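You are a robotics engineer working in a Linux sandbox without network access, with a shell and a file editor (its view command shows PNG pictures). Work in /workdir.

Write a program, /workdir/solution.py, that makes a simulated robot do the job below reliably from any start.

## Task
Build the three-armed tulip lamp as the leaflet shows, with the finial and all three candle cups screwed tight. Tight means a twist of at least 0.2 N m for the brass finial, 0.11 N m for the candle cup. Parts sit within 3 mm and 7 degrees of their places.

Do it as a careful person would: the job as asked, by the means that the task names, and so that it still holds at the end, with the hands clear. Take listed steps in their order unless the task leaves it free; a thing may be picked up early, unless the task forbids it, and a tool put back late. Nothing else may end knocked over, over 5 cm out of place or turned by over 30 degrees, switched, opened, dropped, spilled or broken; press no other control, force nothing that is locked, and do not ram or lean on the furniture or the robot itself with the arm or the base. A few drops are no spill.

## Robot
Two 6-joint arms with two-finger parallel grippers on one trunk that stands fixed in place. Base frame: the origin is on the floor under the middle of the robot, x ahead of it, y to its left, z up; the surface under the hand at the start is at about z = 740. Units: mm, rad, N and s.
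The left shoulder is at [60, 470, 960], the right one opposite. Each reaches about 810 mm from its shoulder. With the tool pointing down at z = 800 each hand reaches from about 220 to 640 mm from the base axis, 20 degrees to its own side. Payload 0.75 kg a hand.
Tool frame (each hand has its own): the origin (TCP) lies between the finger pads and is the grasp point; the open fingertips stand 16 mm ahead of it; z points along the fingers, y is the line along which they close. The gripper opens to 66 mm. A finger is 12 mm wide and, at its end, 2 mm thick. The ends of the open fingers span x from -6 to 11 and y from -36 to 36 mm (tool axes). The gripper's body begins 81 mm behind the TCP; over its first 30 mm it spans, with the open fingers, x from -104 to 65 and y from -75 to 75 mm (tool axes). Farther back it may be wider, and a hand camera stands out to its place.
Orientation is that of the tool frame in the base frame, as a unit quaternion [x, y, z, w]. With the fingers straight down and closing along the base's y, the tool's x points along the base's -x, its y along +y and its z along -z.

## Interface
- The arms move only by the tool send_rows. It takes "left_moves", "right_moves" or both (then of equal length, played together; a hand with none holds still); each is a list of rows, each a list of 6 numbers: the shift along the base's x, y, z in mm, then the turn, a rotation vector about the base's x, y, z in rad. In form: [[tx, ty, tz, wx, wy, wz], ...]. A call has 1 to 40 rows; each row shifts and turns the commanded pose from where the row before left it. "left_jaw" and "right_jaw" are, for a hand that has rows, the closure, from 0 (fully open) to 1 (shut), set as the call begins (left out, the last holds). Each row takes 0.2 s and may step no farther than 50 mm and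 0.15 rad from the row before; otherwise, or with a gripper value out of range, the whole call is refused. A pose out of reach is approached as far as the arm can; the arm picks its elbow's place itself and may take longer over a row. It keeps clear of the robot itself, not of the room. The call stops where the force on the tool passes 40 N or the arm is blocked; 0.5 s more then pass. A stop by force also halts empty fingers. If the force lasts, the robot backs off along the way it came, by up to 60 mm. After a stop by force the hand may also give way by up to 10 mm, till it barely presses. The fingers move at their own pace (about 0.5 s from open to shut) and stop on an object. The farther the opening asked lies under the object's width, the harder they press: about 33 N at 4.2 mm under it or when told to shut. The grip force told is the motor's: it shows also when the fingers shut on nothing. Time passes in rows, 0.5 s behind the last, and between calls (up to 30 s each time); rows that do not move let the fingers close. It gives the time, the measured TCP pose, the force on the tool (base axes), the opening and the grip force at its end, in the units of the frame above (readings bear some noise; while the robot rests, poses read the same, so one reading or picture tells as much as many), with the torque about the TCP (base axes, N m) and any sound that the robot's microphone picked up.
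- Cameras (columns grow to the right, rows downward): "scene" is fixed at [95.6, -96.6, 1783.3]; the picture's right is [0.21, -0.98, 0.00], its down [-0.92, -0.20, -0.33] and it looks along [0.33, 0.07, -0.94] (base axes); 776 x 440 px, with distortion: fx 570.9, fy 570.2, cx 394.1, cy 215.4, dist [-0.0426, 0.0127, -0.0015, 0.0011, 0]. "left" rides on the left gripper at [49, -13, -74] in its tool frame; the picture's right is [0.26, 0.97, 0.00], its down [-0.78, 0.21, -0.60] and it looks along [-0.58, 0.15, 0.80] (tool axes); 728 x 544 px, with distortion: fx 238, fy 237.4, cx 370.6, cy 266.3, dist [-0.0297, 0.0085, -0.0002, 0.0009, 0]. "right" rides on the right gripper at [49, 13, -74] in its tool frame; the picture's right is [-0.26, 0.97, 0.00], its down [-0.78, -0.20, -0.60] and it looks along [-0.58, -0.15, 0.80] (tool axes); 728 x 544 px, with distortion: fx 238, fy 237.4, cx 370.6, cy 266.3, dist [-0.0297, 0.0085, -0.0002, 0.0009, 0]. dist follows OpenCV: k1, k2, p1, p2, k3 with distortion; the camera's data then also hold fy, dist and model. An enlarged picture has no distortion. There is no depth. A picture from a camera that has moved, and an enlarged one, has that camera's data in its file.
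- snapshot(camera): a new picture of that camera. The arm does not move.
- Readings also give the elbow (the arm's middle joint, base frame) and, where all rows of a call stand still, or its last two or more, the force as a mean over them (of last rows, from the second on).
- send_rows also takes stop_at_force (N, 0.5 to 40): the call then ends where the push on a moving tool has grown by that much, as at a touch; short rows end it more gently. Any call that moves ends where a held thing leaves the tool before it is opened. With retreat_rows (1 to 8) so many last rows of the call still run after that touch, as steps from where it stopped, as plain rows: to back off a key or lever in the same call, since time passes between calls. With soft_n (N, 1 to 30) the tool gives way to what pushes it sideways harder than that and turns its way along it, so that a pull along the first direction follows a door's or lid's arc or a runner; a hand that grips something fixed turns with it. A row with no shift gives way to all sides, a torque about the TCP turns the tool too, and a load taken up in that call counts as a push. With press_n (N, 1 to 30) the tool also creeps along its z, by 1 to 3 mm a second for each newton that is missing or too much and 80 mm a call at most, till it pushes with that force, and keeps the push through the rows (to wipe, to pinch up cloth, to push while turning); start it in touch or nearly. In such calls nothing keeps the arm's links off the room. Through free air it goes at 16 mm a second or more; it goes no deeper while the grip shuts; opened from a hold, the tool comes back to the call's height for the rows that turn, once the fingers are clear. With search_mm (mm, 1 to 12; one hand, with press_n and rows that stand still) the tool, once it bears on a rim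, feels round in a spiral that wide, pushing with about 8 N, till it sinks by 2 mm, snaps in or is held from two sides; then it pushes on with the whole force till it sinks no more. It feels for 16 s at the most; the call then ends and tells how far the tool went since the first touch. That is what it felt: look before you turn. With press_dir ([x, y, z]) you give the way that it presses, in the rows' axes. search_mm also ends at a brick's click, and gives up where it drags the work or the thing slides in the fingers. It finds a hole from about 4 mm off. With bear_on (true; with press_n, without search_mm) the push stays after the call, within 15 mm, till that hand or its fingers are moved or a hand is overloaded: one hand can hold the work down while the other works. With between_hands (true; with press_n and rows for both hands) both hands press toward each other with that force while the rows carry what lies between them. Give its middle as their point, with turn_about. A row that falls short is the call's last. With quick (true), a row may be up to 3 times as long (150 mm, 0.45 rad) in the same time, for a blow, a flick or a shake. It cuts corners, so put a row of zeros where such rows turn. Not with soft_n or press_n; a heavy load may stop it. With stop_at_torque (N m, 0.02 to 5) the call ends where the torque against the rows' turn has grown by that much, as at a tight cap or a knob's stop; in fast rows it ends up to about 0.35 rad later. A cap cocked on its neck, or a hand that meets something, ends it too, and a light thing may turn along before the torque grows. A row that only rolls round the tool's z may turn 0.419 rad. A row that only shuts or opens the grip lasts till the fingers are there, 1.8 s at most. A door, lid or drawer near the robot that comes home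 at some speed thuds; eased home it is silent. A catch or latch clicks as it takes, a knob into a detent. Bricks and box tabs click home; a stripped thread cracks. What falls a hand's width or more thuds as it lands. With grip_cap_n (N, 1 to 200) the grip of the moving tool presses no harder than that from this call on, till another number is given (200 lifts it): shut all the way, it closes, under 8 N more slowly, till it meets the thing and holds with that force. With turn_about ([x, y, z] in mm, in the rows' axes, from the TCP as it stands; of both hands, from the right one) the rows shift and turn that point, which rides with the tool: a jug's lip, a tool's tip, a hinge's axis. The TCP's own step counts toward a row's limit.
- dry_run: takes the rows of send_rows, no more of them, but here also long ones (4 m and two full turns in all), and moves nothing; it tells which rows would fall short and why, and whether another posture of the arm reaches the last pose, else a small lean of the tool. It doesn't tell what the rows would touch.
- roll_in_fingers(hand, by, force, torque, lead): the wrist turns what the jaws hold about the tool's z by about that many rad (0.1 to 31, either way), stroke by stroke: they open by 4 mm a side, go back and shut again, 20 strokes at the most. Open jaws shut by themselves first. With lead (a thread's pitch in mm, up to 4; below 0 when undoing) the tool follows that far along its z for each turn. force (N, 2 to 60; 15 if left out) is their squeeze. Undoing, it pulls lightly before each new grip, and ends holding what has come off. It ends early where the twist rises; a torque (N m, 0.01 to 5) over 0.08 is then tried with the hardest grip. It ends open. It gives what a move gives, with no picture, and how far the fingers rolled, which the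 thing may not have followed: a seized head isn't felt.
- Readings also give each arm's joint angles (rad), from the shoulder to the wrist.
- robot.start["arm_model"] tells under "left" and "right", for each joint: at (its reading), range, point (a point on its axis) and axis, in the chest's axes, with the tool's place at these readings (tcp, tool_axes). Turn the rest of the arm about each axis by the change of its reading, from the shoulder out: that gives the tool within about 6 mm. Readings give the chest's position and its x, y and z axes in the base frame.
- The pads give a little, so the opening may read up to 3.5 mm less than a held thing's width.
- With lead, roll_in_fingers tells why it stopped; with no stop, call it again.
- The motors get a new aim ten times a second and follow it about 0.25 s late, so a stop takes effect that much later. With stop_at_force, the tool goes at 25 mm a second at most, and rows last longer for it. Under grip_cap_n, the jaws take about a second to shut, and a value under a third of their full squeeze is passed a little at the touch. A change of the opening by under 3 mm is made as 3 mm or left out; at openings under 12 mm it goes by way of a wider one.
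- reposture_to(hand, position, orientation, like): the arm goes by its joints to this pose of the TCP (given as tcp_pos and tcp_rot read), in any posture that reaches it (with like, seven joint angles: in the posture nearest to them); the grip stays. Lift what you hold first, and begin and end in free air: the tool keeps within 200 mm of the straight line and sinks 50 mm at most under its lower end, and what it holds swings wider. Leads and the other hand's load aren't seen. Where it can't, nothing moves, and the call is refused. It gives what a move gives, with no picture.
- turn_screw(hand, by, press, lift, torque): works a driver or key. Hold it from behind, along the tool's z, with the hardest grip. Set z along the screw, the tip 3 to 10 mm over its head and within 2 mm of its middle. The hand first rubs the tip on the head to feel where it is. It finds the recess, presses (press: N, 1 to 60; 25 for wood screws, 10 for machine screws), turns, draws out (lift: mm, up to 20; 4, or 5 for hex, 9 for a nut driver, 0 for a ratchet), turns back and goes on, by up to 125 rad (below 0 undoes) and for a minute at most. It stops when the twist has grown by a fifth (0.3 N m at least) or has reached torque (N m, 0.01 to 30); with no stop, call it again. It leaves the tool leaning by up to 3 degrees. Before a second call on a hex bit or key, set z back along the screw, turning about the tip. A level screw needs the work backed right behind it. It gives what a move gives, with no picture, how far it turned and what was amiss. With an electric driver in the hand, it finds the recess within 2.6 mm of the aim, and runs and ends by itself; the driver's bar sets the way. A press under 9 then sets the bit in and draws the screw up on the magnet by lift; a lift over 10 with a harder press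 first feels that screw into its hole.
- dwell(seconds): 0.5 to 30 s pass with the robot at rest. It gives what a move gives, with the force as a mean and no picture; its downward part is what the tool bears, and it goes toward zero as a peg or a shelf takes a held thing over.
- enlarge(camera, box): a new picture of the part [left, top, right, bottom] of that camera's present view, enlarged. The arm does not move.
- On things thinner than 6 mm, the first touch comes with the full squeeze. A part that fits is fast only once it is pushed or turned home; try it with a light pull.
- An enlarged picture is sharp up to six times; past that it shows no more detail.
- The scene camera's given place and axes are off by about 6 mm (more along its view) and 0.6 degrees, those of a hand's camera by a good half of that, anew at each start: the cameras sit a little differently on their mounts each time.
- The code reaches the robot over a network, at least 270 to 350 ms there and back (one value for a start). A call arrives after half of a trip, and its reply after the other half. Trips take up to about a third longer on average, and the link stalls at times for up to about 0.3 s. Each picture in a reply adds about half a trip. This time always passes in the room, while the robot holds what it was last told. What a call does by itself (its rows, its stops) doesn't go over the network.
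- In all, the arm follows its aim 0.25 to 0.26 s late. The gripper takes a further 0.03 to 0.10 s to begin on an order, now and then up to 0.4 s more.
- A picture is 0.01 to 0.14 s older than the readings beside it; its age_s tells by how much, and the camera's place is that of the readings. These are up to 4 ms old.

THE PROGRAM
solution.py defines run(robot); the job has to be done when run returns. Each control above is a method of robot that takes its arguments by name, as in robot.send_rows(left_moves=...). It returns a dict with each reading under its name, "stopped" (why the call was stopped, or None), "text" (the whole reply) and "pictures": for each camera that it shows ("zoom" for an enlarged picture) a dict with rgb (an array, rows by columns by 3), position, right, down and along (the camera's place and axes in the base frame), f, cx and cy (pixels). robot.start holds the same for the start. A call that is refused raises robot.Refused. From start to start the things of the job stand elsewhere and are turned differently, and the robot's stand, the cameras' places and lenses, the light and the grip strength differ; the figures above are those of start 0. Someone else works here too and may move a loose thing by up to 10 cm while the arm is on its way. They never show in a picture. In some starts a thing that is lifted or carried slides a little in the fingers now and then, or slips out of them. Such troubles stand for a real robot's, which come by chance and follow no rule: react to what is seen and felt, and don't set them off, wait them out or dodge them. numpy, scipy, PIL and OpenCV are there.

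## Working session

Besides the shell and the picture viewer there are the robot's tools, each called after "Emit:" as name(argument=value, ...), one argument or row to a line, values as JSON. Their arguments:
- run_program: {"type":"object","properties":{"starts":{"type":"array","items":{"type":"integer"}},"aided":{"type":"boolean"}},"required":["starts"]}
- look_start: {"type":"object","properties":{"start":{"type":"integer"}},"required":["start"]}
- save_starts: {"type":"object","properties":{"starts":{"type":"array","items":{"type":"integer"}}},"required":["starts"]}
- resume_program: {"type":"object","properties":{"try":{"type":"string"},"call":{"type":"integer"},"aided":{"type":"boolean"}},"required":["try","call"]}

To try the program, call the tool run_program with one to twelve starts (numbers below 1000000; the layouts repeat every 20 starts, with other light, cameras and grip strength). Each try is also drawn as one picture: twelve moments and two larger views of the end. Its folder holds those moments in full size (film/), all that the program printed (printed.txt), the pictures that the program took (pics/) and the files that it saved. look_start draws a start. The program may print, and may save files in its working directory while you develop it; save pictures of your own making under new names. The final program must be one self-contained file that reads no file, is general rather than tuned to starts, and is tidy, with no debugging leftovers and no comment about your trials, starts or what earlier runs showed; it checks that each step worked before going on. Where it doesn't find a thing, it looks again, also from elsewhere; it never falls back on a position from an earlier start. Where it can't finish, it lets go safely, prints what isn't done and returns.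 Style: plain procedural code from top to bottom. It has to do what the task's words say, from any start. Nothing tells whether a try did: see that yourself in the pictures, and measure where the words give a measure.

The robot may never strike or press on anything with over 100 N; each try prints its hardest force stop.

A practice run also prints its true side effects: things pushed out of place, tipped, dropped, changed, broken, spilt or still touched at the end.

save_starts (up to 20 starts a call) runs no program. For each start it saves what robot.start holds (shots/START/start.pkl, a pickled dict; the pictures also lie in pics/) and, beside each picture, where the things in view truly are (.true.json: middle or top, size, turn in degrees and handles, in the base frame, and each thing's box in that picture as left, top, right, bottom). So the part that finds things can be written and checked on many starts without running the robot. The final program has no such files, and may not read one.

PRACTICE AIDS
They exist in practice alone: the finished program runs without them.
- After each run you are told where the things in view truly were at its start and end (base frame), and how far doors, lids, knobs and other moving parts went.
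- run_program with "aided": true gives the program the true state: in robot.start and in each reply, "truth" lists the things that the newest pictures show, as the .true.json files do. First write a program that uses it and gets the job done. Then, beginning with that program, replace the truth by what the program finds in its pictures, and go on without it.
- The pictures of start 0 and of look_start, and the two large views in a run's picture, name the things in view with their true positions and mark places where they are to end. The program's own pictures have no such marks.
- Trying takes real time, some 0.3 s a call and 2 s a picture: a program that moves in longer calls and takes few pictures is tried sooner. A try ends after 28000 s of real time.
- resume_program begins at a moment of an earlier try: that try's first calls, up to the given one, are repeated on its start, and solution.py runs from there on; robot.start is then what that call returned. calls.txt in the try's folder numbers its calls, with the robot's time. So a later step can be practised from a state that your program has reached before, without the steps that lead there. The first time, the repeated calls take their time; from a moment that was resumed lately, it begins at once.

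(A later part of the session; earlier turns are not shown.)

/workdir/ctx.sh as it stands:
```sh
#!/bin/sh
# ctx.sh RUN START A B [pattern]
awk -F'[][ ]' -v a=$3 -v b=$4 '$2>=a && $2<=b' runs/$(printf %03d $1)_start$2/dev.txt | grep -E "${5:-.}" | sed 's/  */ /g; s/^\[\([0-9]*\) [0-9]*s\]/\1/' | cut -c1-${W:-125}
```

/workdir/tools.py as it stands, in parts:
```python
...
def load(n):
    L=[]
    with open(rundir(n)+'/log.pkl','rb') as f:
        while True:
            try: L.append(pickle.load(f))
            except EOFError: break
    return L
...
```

View /workdir/v/a.png

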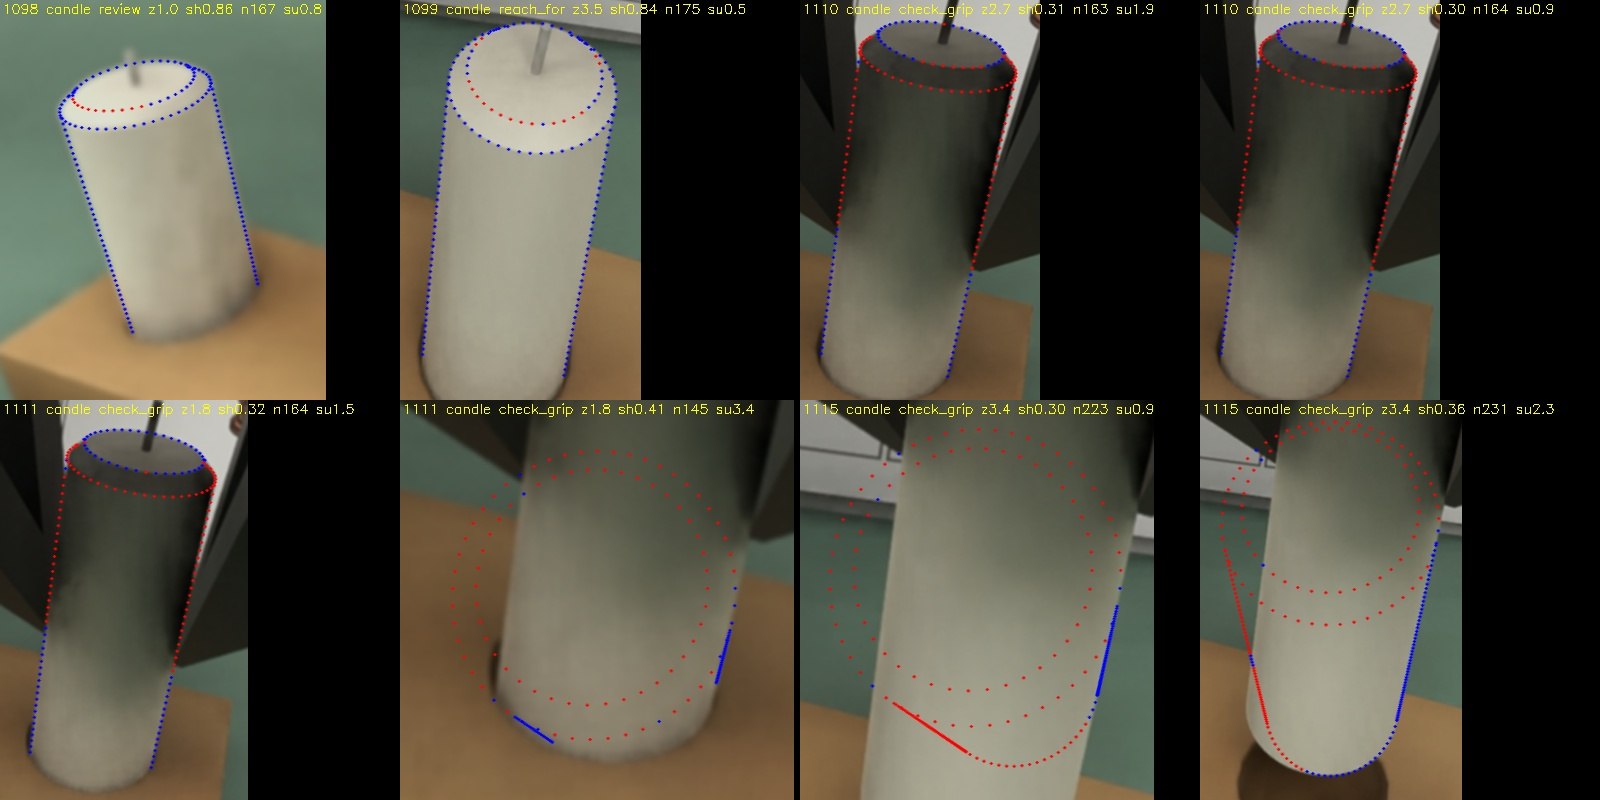

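```bash
cd /workdir && W=150 ./ctx.sh 21 6 1262 1300 | cut -c1-150
```

```text
1262 fit#691 1262 cup look_at_lamp z4.8 sh0.62 n371 su1.1 (-0.69 0.10 0.54)(-9 -3 2)
1262 fit#692 1262 cup look_at_lamp z4.8 sh0.62 n372 su0.9 (-0.69 0.10 0.54)(-9 -3 7)
1262 fit#693 1262 pan look_at_lamp z4.8 sh0.94 n391 su1.8 (-0.09 -0.37 -0.36)(-7 3 1)
1262 fit#694 1262 candle look_at_lamp z4.8 sh0.90 n225 su1.0 (0.23 0.09 -0.01)(-4 -5 1)
1263 TRUTH tulip shade (355 -117 1042) yaw -57.0 tilt 1
1263 move r 15 free (356.0 -110.8 1081.3) miss (-0.25 -0.11 -4.60)(-6 8 3) F (14 17 9)
1264 TRUTH tulip shade (354 -117 1033) yaw -57.0 tilt 1
1264 move r 4 free (356.0 -110.8 1075.8) miss (0.89 0.57 -0.80)(-7 4 -5) F (10 13 4)
1265 TRUTH tulip shade (355 -117 1024) yaw -57.0 tilt 1
1265 move r 3 free (356.0 -110.8 1069.8) miss (-0.82 0.05 2.62)(4 3 -4) F (0 0 4)
1266 TRUTH tulip shade (353 -118 1017) yaw -57.0 tilt 1
1266 move r 4 free (356.0 -110.8 1059.8) miss (0.84 0.73 -1.12)(-3 2 -4) F (12 14 6)
1267 TRUTH tulip shade (353 -118 1031) yaw -57.0 tilt 1
1267 move r 6 free (356.0 -110.8 1076.8) miss (0.71 0.70 2.10)(2 -2 4) F (-11 -14 -11)
1268 TRUTH tulip shade (354 -118 1027) yaw -57.0 tilt 1
1268 move r 3 free (356.0 -110.8 1069.8) miss (0.59 0.47 -1.08)(3 -2 -3) F (12 15 6)
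1269 move r 4 free (356.0 -110.8 1064.8) miss (0.97 0.73 1.84)(-2 1 -2) F (13 15 6)
1270 TRUTH tulip shade (355 -118 1020) yaw -58.0 tilt 0
1270 move r 2 free (356.0 -110.8 1059.8) miss (-0.42 0.52 2.29)(5 1 5) F (1 2 6)
1271 TRUTH tulip shade (354 -118 1037) yaw -58.0 tilt 1
1271 move r 6 free (356.0 -110.8 1076.8) miss (0.57 0.78 2.03)(8 -5 -0) F (-11 -13 -9)
1272 TRUTH tulip shade (354 -116 1032) yaw -57.0 tilt 1
1272 move r 4 free (356.0 -110.8 1069.8) miss (0.04 -1.33 -0.50)(-2 -2 -1) F (12 16 7)
1273 TRUTH tulip shade (355 -117 1028) yaw -58.0 tilt 1
1273 move r 4 free (356.0 -110.8 1064.8) miss (-0.64 0.12 -1.32)(-1 2 -0) F (12 16 7)
1274 TRUTH tulip shade (354 -116 1023) yaw -58.0 tilt 1
1274 move r 3 free (356.0 -110.8 1059.8) miss (-0.01 -0.70 -0.96)(-7 1 1) F (12 15 6)
1275 TRUTH tulip shade (354 -117 1039) yaw -58.0 tilt 1
1275 move r 5 free (356.0 -110.8 1076.8) miss (0.68 0.03 0.28)(-4 -0 -1) F (-11 -14 -10)
1276 TRUTH tulip shade (354 -117 1032) yaw -58.0 tilt 1
1276 move r 3 free (356.0 -110.8 1069.8) miss (0.41 0.23 -0.18)(-3 3 -0) F (12 16 8)
1277 TRUTH tulip shade (354 -117 1025) yaw -58.0 tilt 1
1277 move r 3 free (356.0 -110.8 1064.8) miss (0.04 -0.41 1.67)(1 -3 0) F (2 3 4)
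1278 move r 3 free (356.0 -110.8 1059.8) miss (0.22 0.62 -1.20)(3 1 0) F (13 16 6)
1279 TRUTH tulip shade (354 -118 1018) yaw -57.0 tilt 0
1279 move r 3 touch (356.0 -110.8 1055.5) miss (0.20 0.61 -0.56)(4 -0 -4) F (12 15 6)
1280 TRUTH tulip shade (354 -117 1012) yaw -58.0 tilt 1
1280 move r 3 touch (356.0 -110.8 1050.0) miss (0.65 0.19 0.18)(1 -3 1) F (12 15 5)
1281 TRUTH tulip shade (355 -117 1007) yaw -57.0 tilt 0
1281 move r 3 touch (356.0 -110.8 1044.5) miss (-0.10 0.25 -0.29)(0 1 -4) F (12 15 5)
1282 TRUTH tulip shade (354 -118 1001) yaw -57.0 tilt 0
1282 move r 3 touch (356.0 -110.8 1039.0) miss (0.40 0.61 -0.25)(2 -1 -4) F (12 14 5)
1283 TRUTH tulip shade (355 -117 995) yaw -57.0 tilt 0
1283 move r 3 touch (356.0 -110.8 1033.5) miss (-0.17 -0.01 0.62)(-0 1 -4) F (6 9 5)
1284 TRUTH tulip shade (354 -118 989) yaw -57.0 tilt 1
1284 move r 3 touch (356.0 -110.8 1028.0) miss (0.43 0.27 1.02)(1 -1 -4) F (7 8 4)
1285 TRUTH tulip shade (355 -118 984) yaw -58.0 tilt 1
1285 move r 3 touch (356.0 -110.8 1022.5) miss (-0.61 0.56 0.59)(-0 1 -2) F (6 8 4)
1286 TRUTH tulip shade (355 -117 979) yaw -58.0 tilt 1
1286 move r 3 touch (356.0 -110.8 1017.0) miss (-0.28 -0.35 0.29)(1 -5 -0) F (2 1 5)
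1287 TRUTH tulip shade (355 -117 974) yaw -58.0 tilt 0
1287 move r 3 touch (356.0 -110.8 1011.5) miss (-0.25 -0.46 -0.13)(1 0 -0) F (9 11 2)
1288 TRUTH tulip shade (355 -117 970) yaw -57.0 tilt 0
1288 move r 3 touch (356.0 -110.8 1006.0) miss (-0.12 -0.03 -1.80)(1 0 -6) F (8 12 4)
1289 TRUTH tulip shade (354 -118 960) yaw -58.0 tilt 1
1289 move r 3 touch (356.0 -110.8 1000.5) miss (0.34 0.64 2.24)(2 -5 0) F (1 2 5)
1290 move r 2 touch (356.0 -110.8 995.0) miss (0.39 0.75 -1.89)(3 -4 0) F (5 4 4)
1291 TRUTH tulip shade (355 -117 951) yaw -58.0 tilt 1
1291 move r 3 touch (356.0 -110.8 989.5) miss (-0.11 -0.19 0.79)(2 -3 -0) F (1 -0 4)
1292 TRUTH tulip shade (355 -118 948) yaw -58.0 tilt 1
1292 move r 3 touch (356.0 -110.8 984.0) miss (-0.40 0.61 -2.02)(3 -2 1) F (10 12 3)
1293 TRUTH tulip shade (353 -118 940) yaw -58.0 tilt 1
1293 move r 3 touch (356.0 -110.8 978.5) miss (1.12 0.65 0.75)(2 -2 -1) F (2 1 4)
1294 TRUTH tulip shade (355 -117 937) yaw -58.0 tilt 1
1294 move r 2 touch (356.0 -110.8 973.0) miss (0.01 -0.28 -1.37)(-1 1 -1) F (3 4 8)
1294 TROUBLE the shade is not where it should be in the fingers
1298 fit#695 1298 candle review z1.0 sh0.60 n192 su0.4 (0.26 -0.24 0.05)(-6 1 -0)
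1298 fit#696 1298 cup review z1.0 sh0.06 n326 su0.7 (-0.59 0.98 -3.63)(-2 2 0)
1298 fit#697 1298 pan review z1.0 sh0.54 n348 su0.9 (-0.02 -0.31 2.39)(5 3 0)
1298 fit#698 1298 finial review z1.0 sh0.47 n158 su0.6 (0.23 0.35 0.19)(-3 -2 3)
1298 fit#699 1298 pan review z1.0 sh0.73 n304 su0.8 (-0.48 1.05 -1.50)(1 1 -2)
1298 fit#700 1298 shade confirm z1.0 sh0.15 n333 su2.0 (6.79 -21.60 16.91)(-0 -10 -0)
1298 fit#701 1298 shade confirm z1.0 sh0.20 n341 su2.6 (-52.07 7.32 3.92)(6 11 0)
1298 fit#702 1298 shade confirm z1.0 sh0.24 n308 su3.4 (-14.16 -37.34 24.43)(-35 -6 -0)
1298 fit#703 1298 shade confirm z1.0 sh0.18 n424 su0.8 (11.10 8.09 2.01)(2 -3 0)
1298 fit#704 1298 shade confirm z1.0 sh0.19 n205 su1.9 (20.76 7.55 11.94)(-3 2 0)
1298 fit#705 1298 shade confirm z1.0 sh0.14 n334 su3.7 (-70.72 9.27 -2.49)(-13 5 -0)
1298 fit#706 1298 shade confirm z1.0 sh0.19 n422 su1.6 (-13.81 11.78 9.36)(16 -1 0)
1298 fit#707 1298 shade confirm z1.0 sh0.23 n358 su5.1 (-67.46 22.84 -31.81)(2 4 0)
1298 fit#708 1298 shade confirm z1.0 sh0.18 n425 su1.2 (14.73 17.70 2.10)(2 -2 0)
1298 fit#709 1298 shade confirm z1.0 sh0.22 n334 su3.1 (-26.07 11.51 -21.03)(-14 -15 -0)
1298 fit#710 1298 shade confirm z1.0 sh0.21 n429 su5.3 (92.23 40.89 -6.74)(28 37 0)
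1298 fit#711 1298 shade confirm z1.0 sh0.18 n425 su1.7 (-35.10 1.28 2.56)(2 -7 0)
1298 fit#712 1298 shade confirm z1.0 sh0.20 n324 su1.0 (-2.85 8.36 -6.12)(6 11 0)
1298 fit#713 1298 shade confirm z1.0 sh0.24 n308 su3.1 (-11.62 -3.63 24.27)(-35 -6 -0)
1298 fit#714 1298 shade confirm z1.0 sh0.20 n338 su1.4 (-22.68 11.81 4.02)(6 9 0)
1299 TRUTH lamp foot (272 -71 806) yaw -79.0 tilt 0
1299 TRUTH turquoise bead (272 -70 814) yaw 3.0 tilt 0
1299 TRUTH lamp hub (272 -65 844) yaw 10.0 tilt 0
1299 TRUTH lamp arm (262 -12 854) yaw 100.0 tilt 1
1299 TRUTH drip pan (256 25 874) yaw -143.0 tilt 1
1299 TRUTH short candle (255 25 922) yaw -71.0 tilt 1
1299 TRUTH tulip shade (255 26 937) yaw -6.0 tilt 1
1299 TRUTH lamp arm (227 -108 854) yaw -140.0 tilt 1
1299 TRUTH drip pan (363 -101 874) yaw -166.0 tilt 1
1299 TRUTH short candle (199 -132 922) yaw -90.0 tilt 1
1299 TRUTH tulip shade (364 -101 937) yaw -46.0 tilt 1
1299 TRUTH lamp arm (328 -90 854) yaw -20.0 tilt 1
1299 TRUTH drip pan (200 -132 874) yaw -57.0 tilt 1
1299 TRUTH short candle (363 -102 922) yaw -126.0 tilt 1
1299 TRUTH brass finial (272 -71 884) yaw 142.0 tilt 0
1299 move r 19 free (267.8 -67.8 949.8) miss (-1.15 0.62 -0.11)(2 0 5) F (1 1 5)
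1300 fit#715 1300 foot find_lamp z1.0 sh0.61 n287 su2.9 (2.14 -2.77 -7.51)(-9 -5 -0)
1300 fit#716 1300 foot find_lamp z1.0 sh0.62 n303 su0.7 (2.22 -3.28 -2.06)(-1 1 0)
1300 fit#717 1300 hub find_lamp z1.0 sh0.34 n260 su1.5 (-0.71 0.20 -0.42)(-4 -2 9)
1300 fit#718 1300 hub find_lamp z1.0 sh0.46 n260 su3.3 (-2.13 0.11 -1.19)(-5 3 141)
```

```bash
cd /workdir && cat > wq.py <<'E'
import sys
from tools import *
L=load((int(sys.argv[1]),int(sys.argv[2])));a,b=int(sys.argv[3]),int(sys.argv[4])
for n,name,kw,r in L:
    if a<=n<=b:
        s='left' if 'left_moves' in kw or kw.get('camera')=='left' else 'right'
        print(n,name[:6],s[0],{k:v for k,v in kw.items() if 'moves' not in k and k!='camera'},len(kw.get(s+'_moves',[])),r.get(s+'_tcp_pos'),'w',r.get(s+'_grip_width'),'g',r.get(s+'_grip_force'),'F',r.get(s+'_ft_force'),(r.get('stopped') or '')[:40])
E
python3 wq.py 21 6 1250 1299 | cut -c1-150 | awk 'NR<10 || NR>40'; python3 - <<'E'
from tools import *
import collections
# widths while holding shades in all runs
for st in (5,7,10,11,6):
    L=load((21,st)); w=[r['right_grip_width'] for n,name,kw,r in L[-330:] if name=='send_rows' and 'right_moves' in kw]
    out=[];
    for x in w:
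        if not out or abs(out[-1]-x)>0.4: out.append(x)
    print(st,out)
E
```

```text
1250 send_r r {} 6 [435.3, -440.7, 844.7] w 65.5 g 0.0 F [1.4, -0.7, 5.1] 
1251 send_r r {} 6 [434.6, -440.2, 839.3] w 65.5 g 0.1 F [2.6, -0.4, 5.6] 
1252 send_r r {} 3 [434.4, -440.3, 839.3] w 65.5 g 0.0 F [5.9, 0.2, -1.3] 
1253 send_r r {'grip_cap_n': 15, 'right_jaw': 1.0} 1 [434.4, -440.7, 839.4] w 54.5 g 15.1 F [0.8, 0.2, -0.2] 
1254 enlarg r {'box': [240, 129, 503, 326]} 0 None w None g None F None 
1255 send_r r {} 4 [433.4, -441.5, 849.9] w 54.5 g 15.1 F [-0.9, -0.4, -10.0] 
1256 send_r r {} 4 [433.9, -441.5, 859.8] w 54.5 g 14.6 F [-0.2, -0.6, -8.9] 
1257 send_r r {} 4 [433.7, -441.5, 872.1] w 54.5 g 14.7 F [-0.1, 0.8, -9.3] 
1258 enlarg r {'box': [240, 130, 503, 327]} 0 None w None g None F None 
1290 send_r r {} 6 [356.8, -111.3, 997.6] w 51.4 g 14.2 F [4.6, 4.5, 3.8] 
1291 send_r r {} 7 [357.3, -110.3, 989.4] w 51.4 g 13.4 F [1.2, -0.2, 4.5] 
1292 send_r r {} 7 [357.6, -111.1, 986.8] w 51.4 g 14.0 F [10.2, 12.0, 2.6] 
1293 send_r r {} 7 [356.1, -111.1, 978.5] w 51.4 g 14.3 F [1.6, 0.8, 3.8] 
1294 send_r r {} 6 [357.1, -110.3, 975.1] w 51.4 g 14.1 F [3.3, 3.9, 8.5] 
1295 send_r r {'grip_cap_n': 15, 'right_jaw': 1.0} 1 [357.3, -110.4, 975.0] w 51.4 g 14.2 F [3.7, 4.0, 9.6] 
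1296 send_r r {'grip_cap_n': 200, 'right_jaw': 0.039393939393939426} 1 [357.4, -110.2, 971.8] w 63.4 g 0.1 F [2.6, 4.3, 5.2] 
1297 send_r r {'grip_cap_n': 200, 'right_jaw': 0.0} 1 [357.4, -110.4, 971.5] w 63.4 g 0.1 F [1.4, 2.7, 4.7] 
1298 snapsh r {} 0 None w None g None F None 
1299 send_r r {} 20 [270.3, -65.7, 950.5] w 63.4 g 0.0 F [0.7, 1.1, 4.6] 
5 [65.9, 55.1, 54.0, 65.9, 56.2, 55.1, 65.9, 56.2, 55.1, 54.0, 65.9]
7 [39.8, 26.5, 39.8, 65.5, 54.2, 53.8, 65.9, 55.4, 56.2, 55.4, 65.9, 55.0, 55.8, 53.8, 65.9]
10 [66.1, 56.3, 55.4, 66.1, 56.3, 55.4, 66.1, 56.3, 55.7, 55.1, 66.1]
11 [26.2, 40.5, 66.0, 55.4, 54.7, 65.6, 55.1, 66.0, 55.4, 53.7, 65.6]
6 [55.7, 65.5, 54.5, 52.8, 51.4, 63.4, 64.1, 63.6, 64.1, 66.0, 55.2, 54.2, 53.0, 52.3]
```

```bash
cd /workdir && W=135 ./ctx.sh 21 2 880 1200 "TROUBLE|REPLY|TRUTH (tulip|lamp foot)|REACHED|BUILT" | head -50; grep -E "TROUBLE|REPLY" runs/020_start9/dev.txt | cut -c1-130 | head -20
```

```text
898 TRUTH tulip shade (582 -408 768) yaw -107.0 tilt 89
898 REPLY stopped in row 10 (right hand): the held thing left the tool; the commanded
898 TROUBLE the cup has slipped out of the fingers
907 BUILT arm 1 (0.49 0.12 0.41)(-8 3 2)
909 BUILT arm 2 (0.08 0.04 0.34)(5 12 0)
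911 BUILT arm 0 (0.18 0.10 0.22)(-3 3 2)
1007 REACHED cup 0 0.0 (1.24 -0.91 1.10)(13 31 1310)
1026 TROUBLE the fingers have not closed on the cup
1034 BUILT arm 1 (0.46 0.10 0.42)(-7 4 0)
1036 BUILT arm 2 (0.07 0.04 0.34)(5 12 -0)
1038 BUILT arm 0 (0.09 0.08 0.28)(-3 6 -2)
1153 BUILT cup 0 (0.22 -0.11 0.40)(1 -0 1311)
1156 BUILT arm 0 (0.05 0.07 0.38)(-3 8 -3)
1156 TROUBLE no cup is found
1163 BUILT arm 1 (0.85 -0.15 1.09)(-1 -6 -11)
1165 BUILT arm 2 (0.06 0.02 0.34)(4 12 -0)
1167 BUILT arm 0 (0.04 0.06 0.42)(-2 9 -2)
[57 133s] REPLY dry_run None {'every row is in reach': ''}
[63 145s] REPLY dry_run None {'every row is in reach': ''}
[92 206s] REPLY dry_run None {'every row is in reach': ''}
[98 218s] REPLY dry_run None {'every row is in reach': ''}
[118 258s] REPLY dry_run None {'every row is in reach': ''}
[124 273s] REPLY dry_run None {'every row is in reach': ''}
[169 361s] REPLY dry_run None {'right hand would fall short': "row 4 (row 4: the arm would meet the robot's body; short by 5.0 mm 
[170 361s] REPLY dry_run None {'every row is in reach': ''}
[171 361s] REPLY dry_run None {'every row is in reach': ''}
[172 361s] REPLY dry_run None {'every row is in reach': ''}
[178 375s] REPLY dry_run None {'every row is in reach': ''}
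[219 460s] REPLY dry_run None {'every row is in reach': ''}
[226 477s] REPLY dry_run None {'every row is in reach': ''}
[342 739s] REPLY send_rows stopped in row 12 (right hand): the torque grew by the amount asked; the commanded pose is now the meas
[367 785s] REPLY dry_run None {'every row is in reach': ''}
[368 785s] REPLY dry_run None {'every row is in reach': ''}
[374 797s] REPLY dry_run None {'every row is in reach': ''}
[421 890s] REPLY dry_run None {'every row is in reach': ''}
[422 890s] REPLY dry_run None {'every row is in reach': ''}
[428 903s] REPLY dry_run None {'every row is in reach': ''}
```

```bash
cd /workdir && W=135 ./ctx.sh 21 2 880 900 "move|TRUTH|TROUB" | tail -14;  grep -E "TROUBLE|REACHED" runs/020_start9/dev.txt | cut -c1-130 | tail -12
```

```text
884 move r 4 free (332.6 -309.7 808.0) miss (0.78 -0.63 -0.27)(6 0 -11) F (2 2 7)
885 move r 4 free (332.6 -309.7 797.0) miss (0.28 -0.35 0.54)(5 -0 -9) F (3 2 6)
886 move r 3 free (332.6 -309.7 791.0) miss (0.57 0.84 1.19)(5 -1 -6) F (2 2 4)
887 move r 3 free (332.6 -309.7 785.0) miss (0.08 0.00 -0.18)(1 2 -3) F (0 -0 6)
888 move r 3 free (332.6 -309.7 780.0) miss (0.90 0.79 -0.09)(5 -6 1) F (-5 -2 6)
889 move r 3 free (332.6 -309.7 775.0) miss (-0.42 -0.10 0.31)(0 1 0) F (1 -1 7)
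893 move r 4 touch (332.6 -309.9 785.2) miss (0.67 0.25 1.19)(3 -6 -0) F (-1 0 -10)
894 move r 4 touch (332.6 -309.9 795.2) miss (0.40 0.03 1.73)(1 -4 9) F (0 -0 -11)
895 move r 4 touch (332.6 -309.9 807.2) miss (0.67 0.52 1.03)(3 -5 -1) F (0 0 -11)
898 TRUTH tulip shade (582 -408 768) yaw -107.0 tilt 89
898 TROUBLE the cup has slipped out of the fingers
[412 878s] REACHED arm 0 0.4 (-0.01 -0.09 0.08)(1 -3 1)
[457 966s] REACHED arm 1 0.2 (0.51 -1.36 0.02)(-6 4 -1)
[478 994s] TROUBLE the left hand is blocked
[499 1016s] TROUBLE the left hand is blocked
[558 1114s] REACHED arm 2 0.6 (-0.51 -0.00 0.89)(1 6 2)
[599 1198s] REACHED pan 0 -1.8 (2.24 0.92 -1.76)(-0 -4 520)
[646 1287s] REACHED pan 1 -3.3 (0.68 -1.58 -2.78)(31 37 783)
[685 1363s] REACHED pan 2 -1.3 (-0.18 1.30 -1.49)(-17 10 -2881)
[724 1442s] REACHED cup 1 2.4 (0.44 1.24 2.59)(5 -4 1306)
[772 1556s] TROUBLE the fingers have not closed on the cup
[780 1566s] TROUBLE the right hand can't reach [366.  -1. 985.]
[787 1573s] TROUBLE the right hand can't reach [366.  -1. 991.]
```

View /workdir/runs/021_start2/film.png

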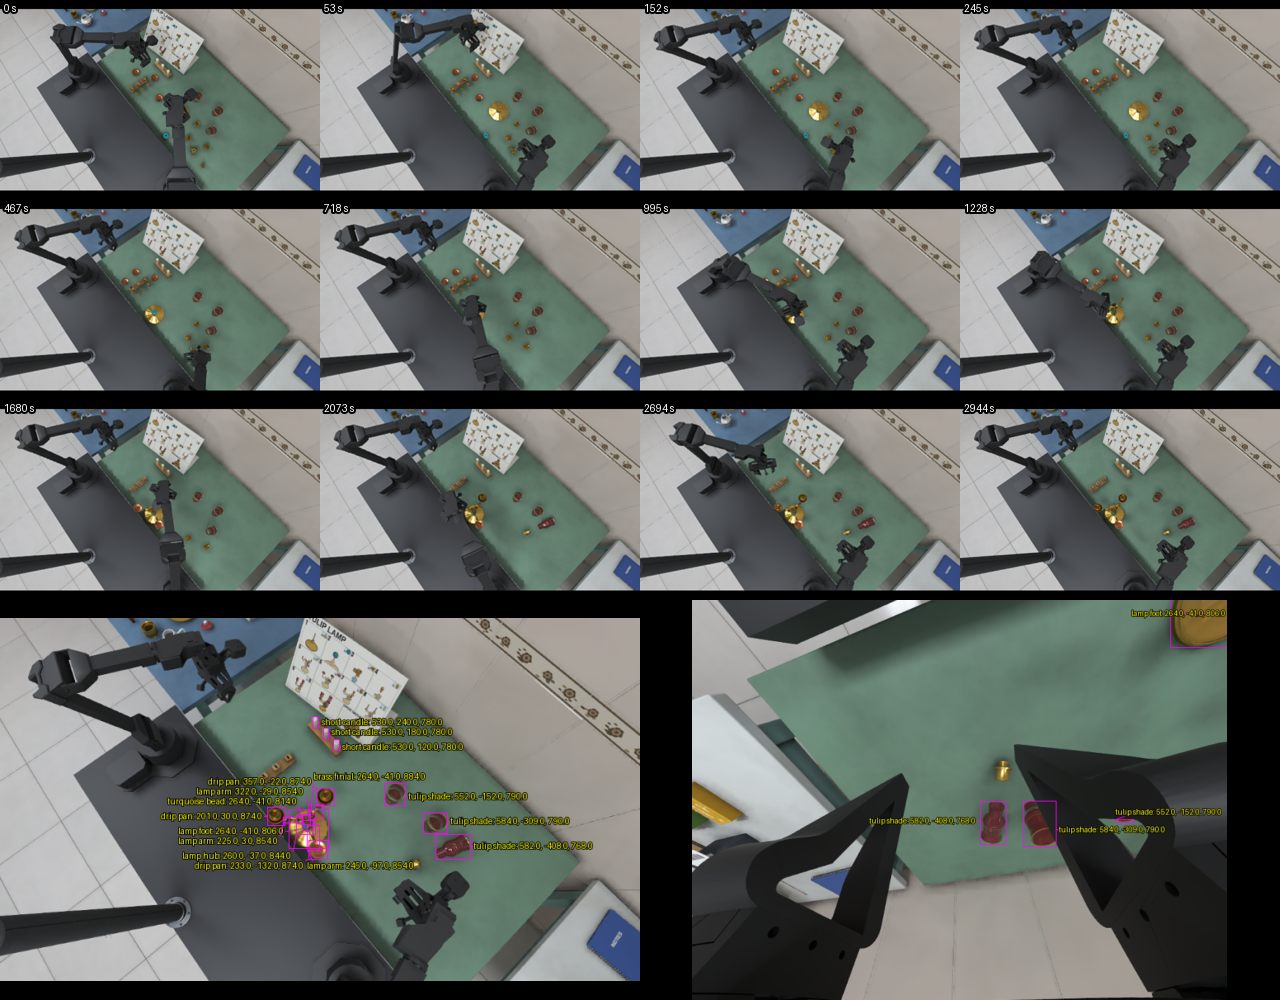

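```bash
cd /workdir && python3 - <<'E'
from tools import *
L=load((21,2))
for n,name,kw,r in L:
    if 868<=n<=900:
        sh=[(tuple(int(v) for v in t['centre']),t['tilt']) for t in r.get('truth',[]) if 'shade' in t['name'] and t['centre'][1]<-350]
        print(n,name[:6],len(kw.get('right_moves',[])),r.get('right_tcp_pos'),r.get('right_grip_width'),sh,[ (k[:30],str(v)[:60]) for k,v in r.items() if 'sound' in k or 'heard' in k])
print([r['text'] for n,_,_,r in L if n==898][0][:900])
E
```

```text
868 send_r 1 [356.6, -15.7, 907.4] 40.5 [((463, -369, 790), 0)] []
869 send_r 7 [356.6, -14.9, 942.9] 40.5 [((463, -369, 790), 0)] []
870 send_r 1 [356.7, -14.9, 944.0] 66.0 [((463, -369, 790), 0)] []
871 send_r 4 [357.3, -14.2, 951.2] 66.0 [((463, -369, 790), 0)] []
872 enlarg 0 None None [((463, -369, 790), 0)] []
873 snapsh 0 None None [((463, -369, 790), 0)] []
874 send_r 16 [318.5, -24.9, 968.7] 66.0 [((463, -369, 790), 0)] []
875 enlarg 0 None None [((463, -369, 790), 0)] []
876 send_r 1 [318.5, -24.7, 969.3] 40.0 [((463, -369, 790), 0)] []
877 dry_ru 4 None None [((463, -369, 790), 0)] []
878 send_r 1 [317.8, -25.4, 969.8] 66.0 [((463, -369, 790), 0)] []
879 send_r 29 [333.7, -309.0, 817.0] 66.0 [((463, -369, 790), 0)] []
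880 snapsh 0 None None [((463, -369, 790), 0)] []
881 enlarg 0 None None [((463, -369, 790), 0)] []
882 send_r 1 [332.8, -309.4, 816.5] 40.0 [((463, -369, 790), 0)] []
883 dry_ru 4 None None [((463, -369, 790), 0)] []
884 send_r 5 [331.2, -309.2, 808.6] 40.0 [((463, -369, 790), 0)] []
885 send_r 5 [331.9, -309.7, 796.8] 40.0 [((463, -369, 790), 0)] []
886 send_r 7 [331.7, -310.9, 790.1] 40.0 [((463, -369, 790), 0)] []
887 send_r 7 [332.3, -310.2, 785.6] 40.0 [((463, -369, 790), 0)] []
888 send_r 7 [331.4, -311.1, 780.6] 40.0 [((463, -369, 790), 0)] []
889 send_r 7 [332.9, -310.3, 775.1] 40.0 [((463, -369, 790), 0)] []
890 send_r 3 [332.7, -310.7, 775.2] 40.0 [((463, -369, 790), 0)] []
891 send_r 1 [333.0, -310.6, 775.3] 27.1 [((463, -369, 790), 0)] []
892 enlarg 0 None None [((463, -369, 790), 0)] []
893 send_r 5 [331.6, -310.7, 784.5] 27.1 [((463, -369, 790), 0)] []
894 send_r 5 [331.8, -310.3, 793.8] 27.1 [((463, -369, 790), 0)] []
895 send_r 5 [331.4, -310.5, 806.5] 27.1 [((463, -369, 790), 0)] []
896 enlarg 0 None None [((463, -369, 790), 0)] []
897 dry_ru 4 None None [((463, -369, 790), 0)] []
898 send_r 40 [331.2, -309.7, 930.0] 0.0 [((582, -408, 768), 89)] [('heard', 'thud')]
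899 send_r 1 [331.2, -309.8, 930.0] 0.0 [((582, -408, 768), 89)] []
900 send_r 1 [330.6, -309.4, 929.8] 12.0 [((582, -408, 768), 89)] []
t: 1788.8
left_tcp_pos: [311.1, 408.6, 999.0]
left_tcp_rot: [-0.012, 1.0, 0.003, 0.004]
left_ft_force: [0.5, -0.1, -0.1]
left_wrist_torque: [0.02, 0.01, 0.0]
left_grip_width: 66.0
left_grip_force: 0.0
left_joint angles: [0.244, -0.312, 0.0, 2.101, -0.007, 1.346, 0.269]
left_elbow: [26.0, 479.0, 1264.1]
right_tcp_pos: [331.2, -309.7, 930.0]
right_tcp_rot: [-0.503, 0.864, 0.017, 0.009]
right_ft_force: [2.7, 1.9, 2.3]
right_wrist_torque: [-0.1, 0.31, -0.02]
right_grip_width: 0.0
right_grip_force: 0.1
right_joint angles: [0.513, -0.056, 0.0, 2.087, 0.038, 1.094, -0.56]
right_elbow: [97.0, -449.0, 1262.9]
right joints allow a turn about the tool's z of: [3.491, -2.443]
chest position: [0.0, 0.1, 959.9]
chest axes: [[1.0, 0.0, 0.0], [0.0, 1.0, 0.0], [0.0, 0.0, 1.0]]
heard: thud
stops so far: 2, the hardest at 40 N
stopped in row 10 (right hand): the held thing left the tool; the commanded pose
```

```bash
cd /workdir && for s in 1 5 7 10 11 6; do echo "== $s"; grep -E "STROKE|REACHED (fin|cup)" runs/021_start$s/dev.txt | awk '/REACHED/{printf "\n%s r%s: ",$4,$6; next}{printf "%s%s@%s ",substr($5,1,1),$6,$10}' | tr -d ')'; echo; done
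```

```text
== 1

finial r5.9: T5.39@6.4 T5.39@5.5 T5.39@4.7 T5.39@3.5 T5.39@2.6 T5.39@1.5 T5.39@0.4 F1.85@-0.2 
== 5

finial r7.8: T5.38@6.4 T5.39@5.7 T5.39@4.8 T5.39@4.1 T5.40@3.0 T5.39@2.0 T5.39@1.0 F1.64@0.7 
cup r0.5: T5.39@2.1 T5.39@1.1 T5.40@0.3 F3.20@-0.1 
cup r3.9: T5.39@2.4 T5.40@1.4 T5.39@0.6 F3.72@0.1 
cup r1.2: T5.39@2.1 T5.38@1.4 T5.39@0.6 F3.20@-0.4 
== 7

finial r7.3: T5.39@6.5 T5.39@5.8 T5.39@4.9 T5.39@3.7 T5.38@2.9 T5.39@1.9 T5.38@0.9 F1.22@0.4 
cup r0.0: T5.39@2.0 T5.39@1.2 T5.40@0.4 F3.22@-0.1 
cup r0.2: T5.38@2.2 T5.39@1.4 T5.39@0.9 F2.98@0.4 
cup r0.4: T5.39@2.3 T5.40@1.7 T5.40@0.9 F3.17@0.2 
== 10

finial r7.5: T5.39@6.3 T5.39@5.4 T5.40@4.6 T5.39@3.8 T5.38@2.8 T5.40@1.8 T5.39@0.8 F0.80@0.5 
cup r1.2: T5.40@2.1 T5.39@1.3 T5.39@0.5 F2.90@-0.1 
cup r1.0: T5.40@2.3 T5.39@1.6 T5.39@0.5 F2.91@0.1 
cup r5.8: 
cup r1.2: T5.41@2.2 T5.39@1.1 T5.39@0.1 F2.66@-0.3 
== 11

finial r8.2: T5.39@6.5 T5.40@5.6 T5.39@4.6 T5.40@3.6 T5.39@2.6 T5.38@1.7 T5.39@0.7 F0.92@0.3 
cup r1.9: T5.40@2.2 T5.39@1.4 T5.39@0.7 F2.82@0.1 
cup r0.4: T5.39@2.2 T5.39@1.4 T5.39@0.6 F2.55@0.2 
cup r0.2: T5.39@2.4 T5.40@1.7 T5.39@0.8 F3.10@0.2 
== 6

finial r8.6: T5.39@6.5 T5.38@5.7 T5.40@4.7 T5.39@3.6 T5.39@2.7 T5.39@1.6 T5.39@0.6 F1.32@0.2 
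cup r0.1: T5.40@2.2 T5.39@1.6 T5.39@0.9 F3.11@-0.0 
cup r0.8: T5.38@2.0 T5.39@1.2 T5.40@0.7 F3.08@0.2 
cup r0.4: T5.38@2.4 T5.39@1.5 T5.40@0.7 F2.67@0.2 
```

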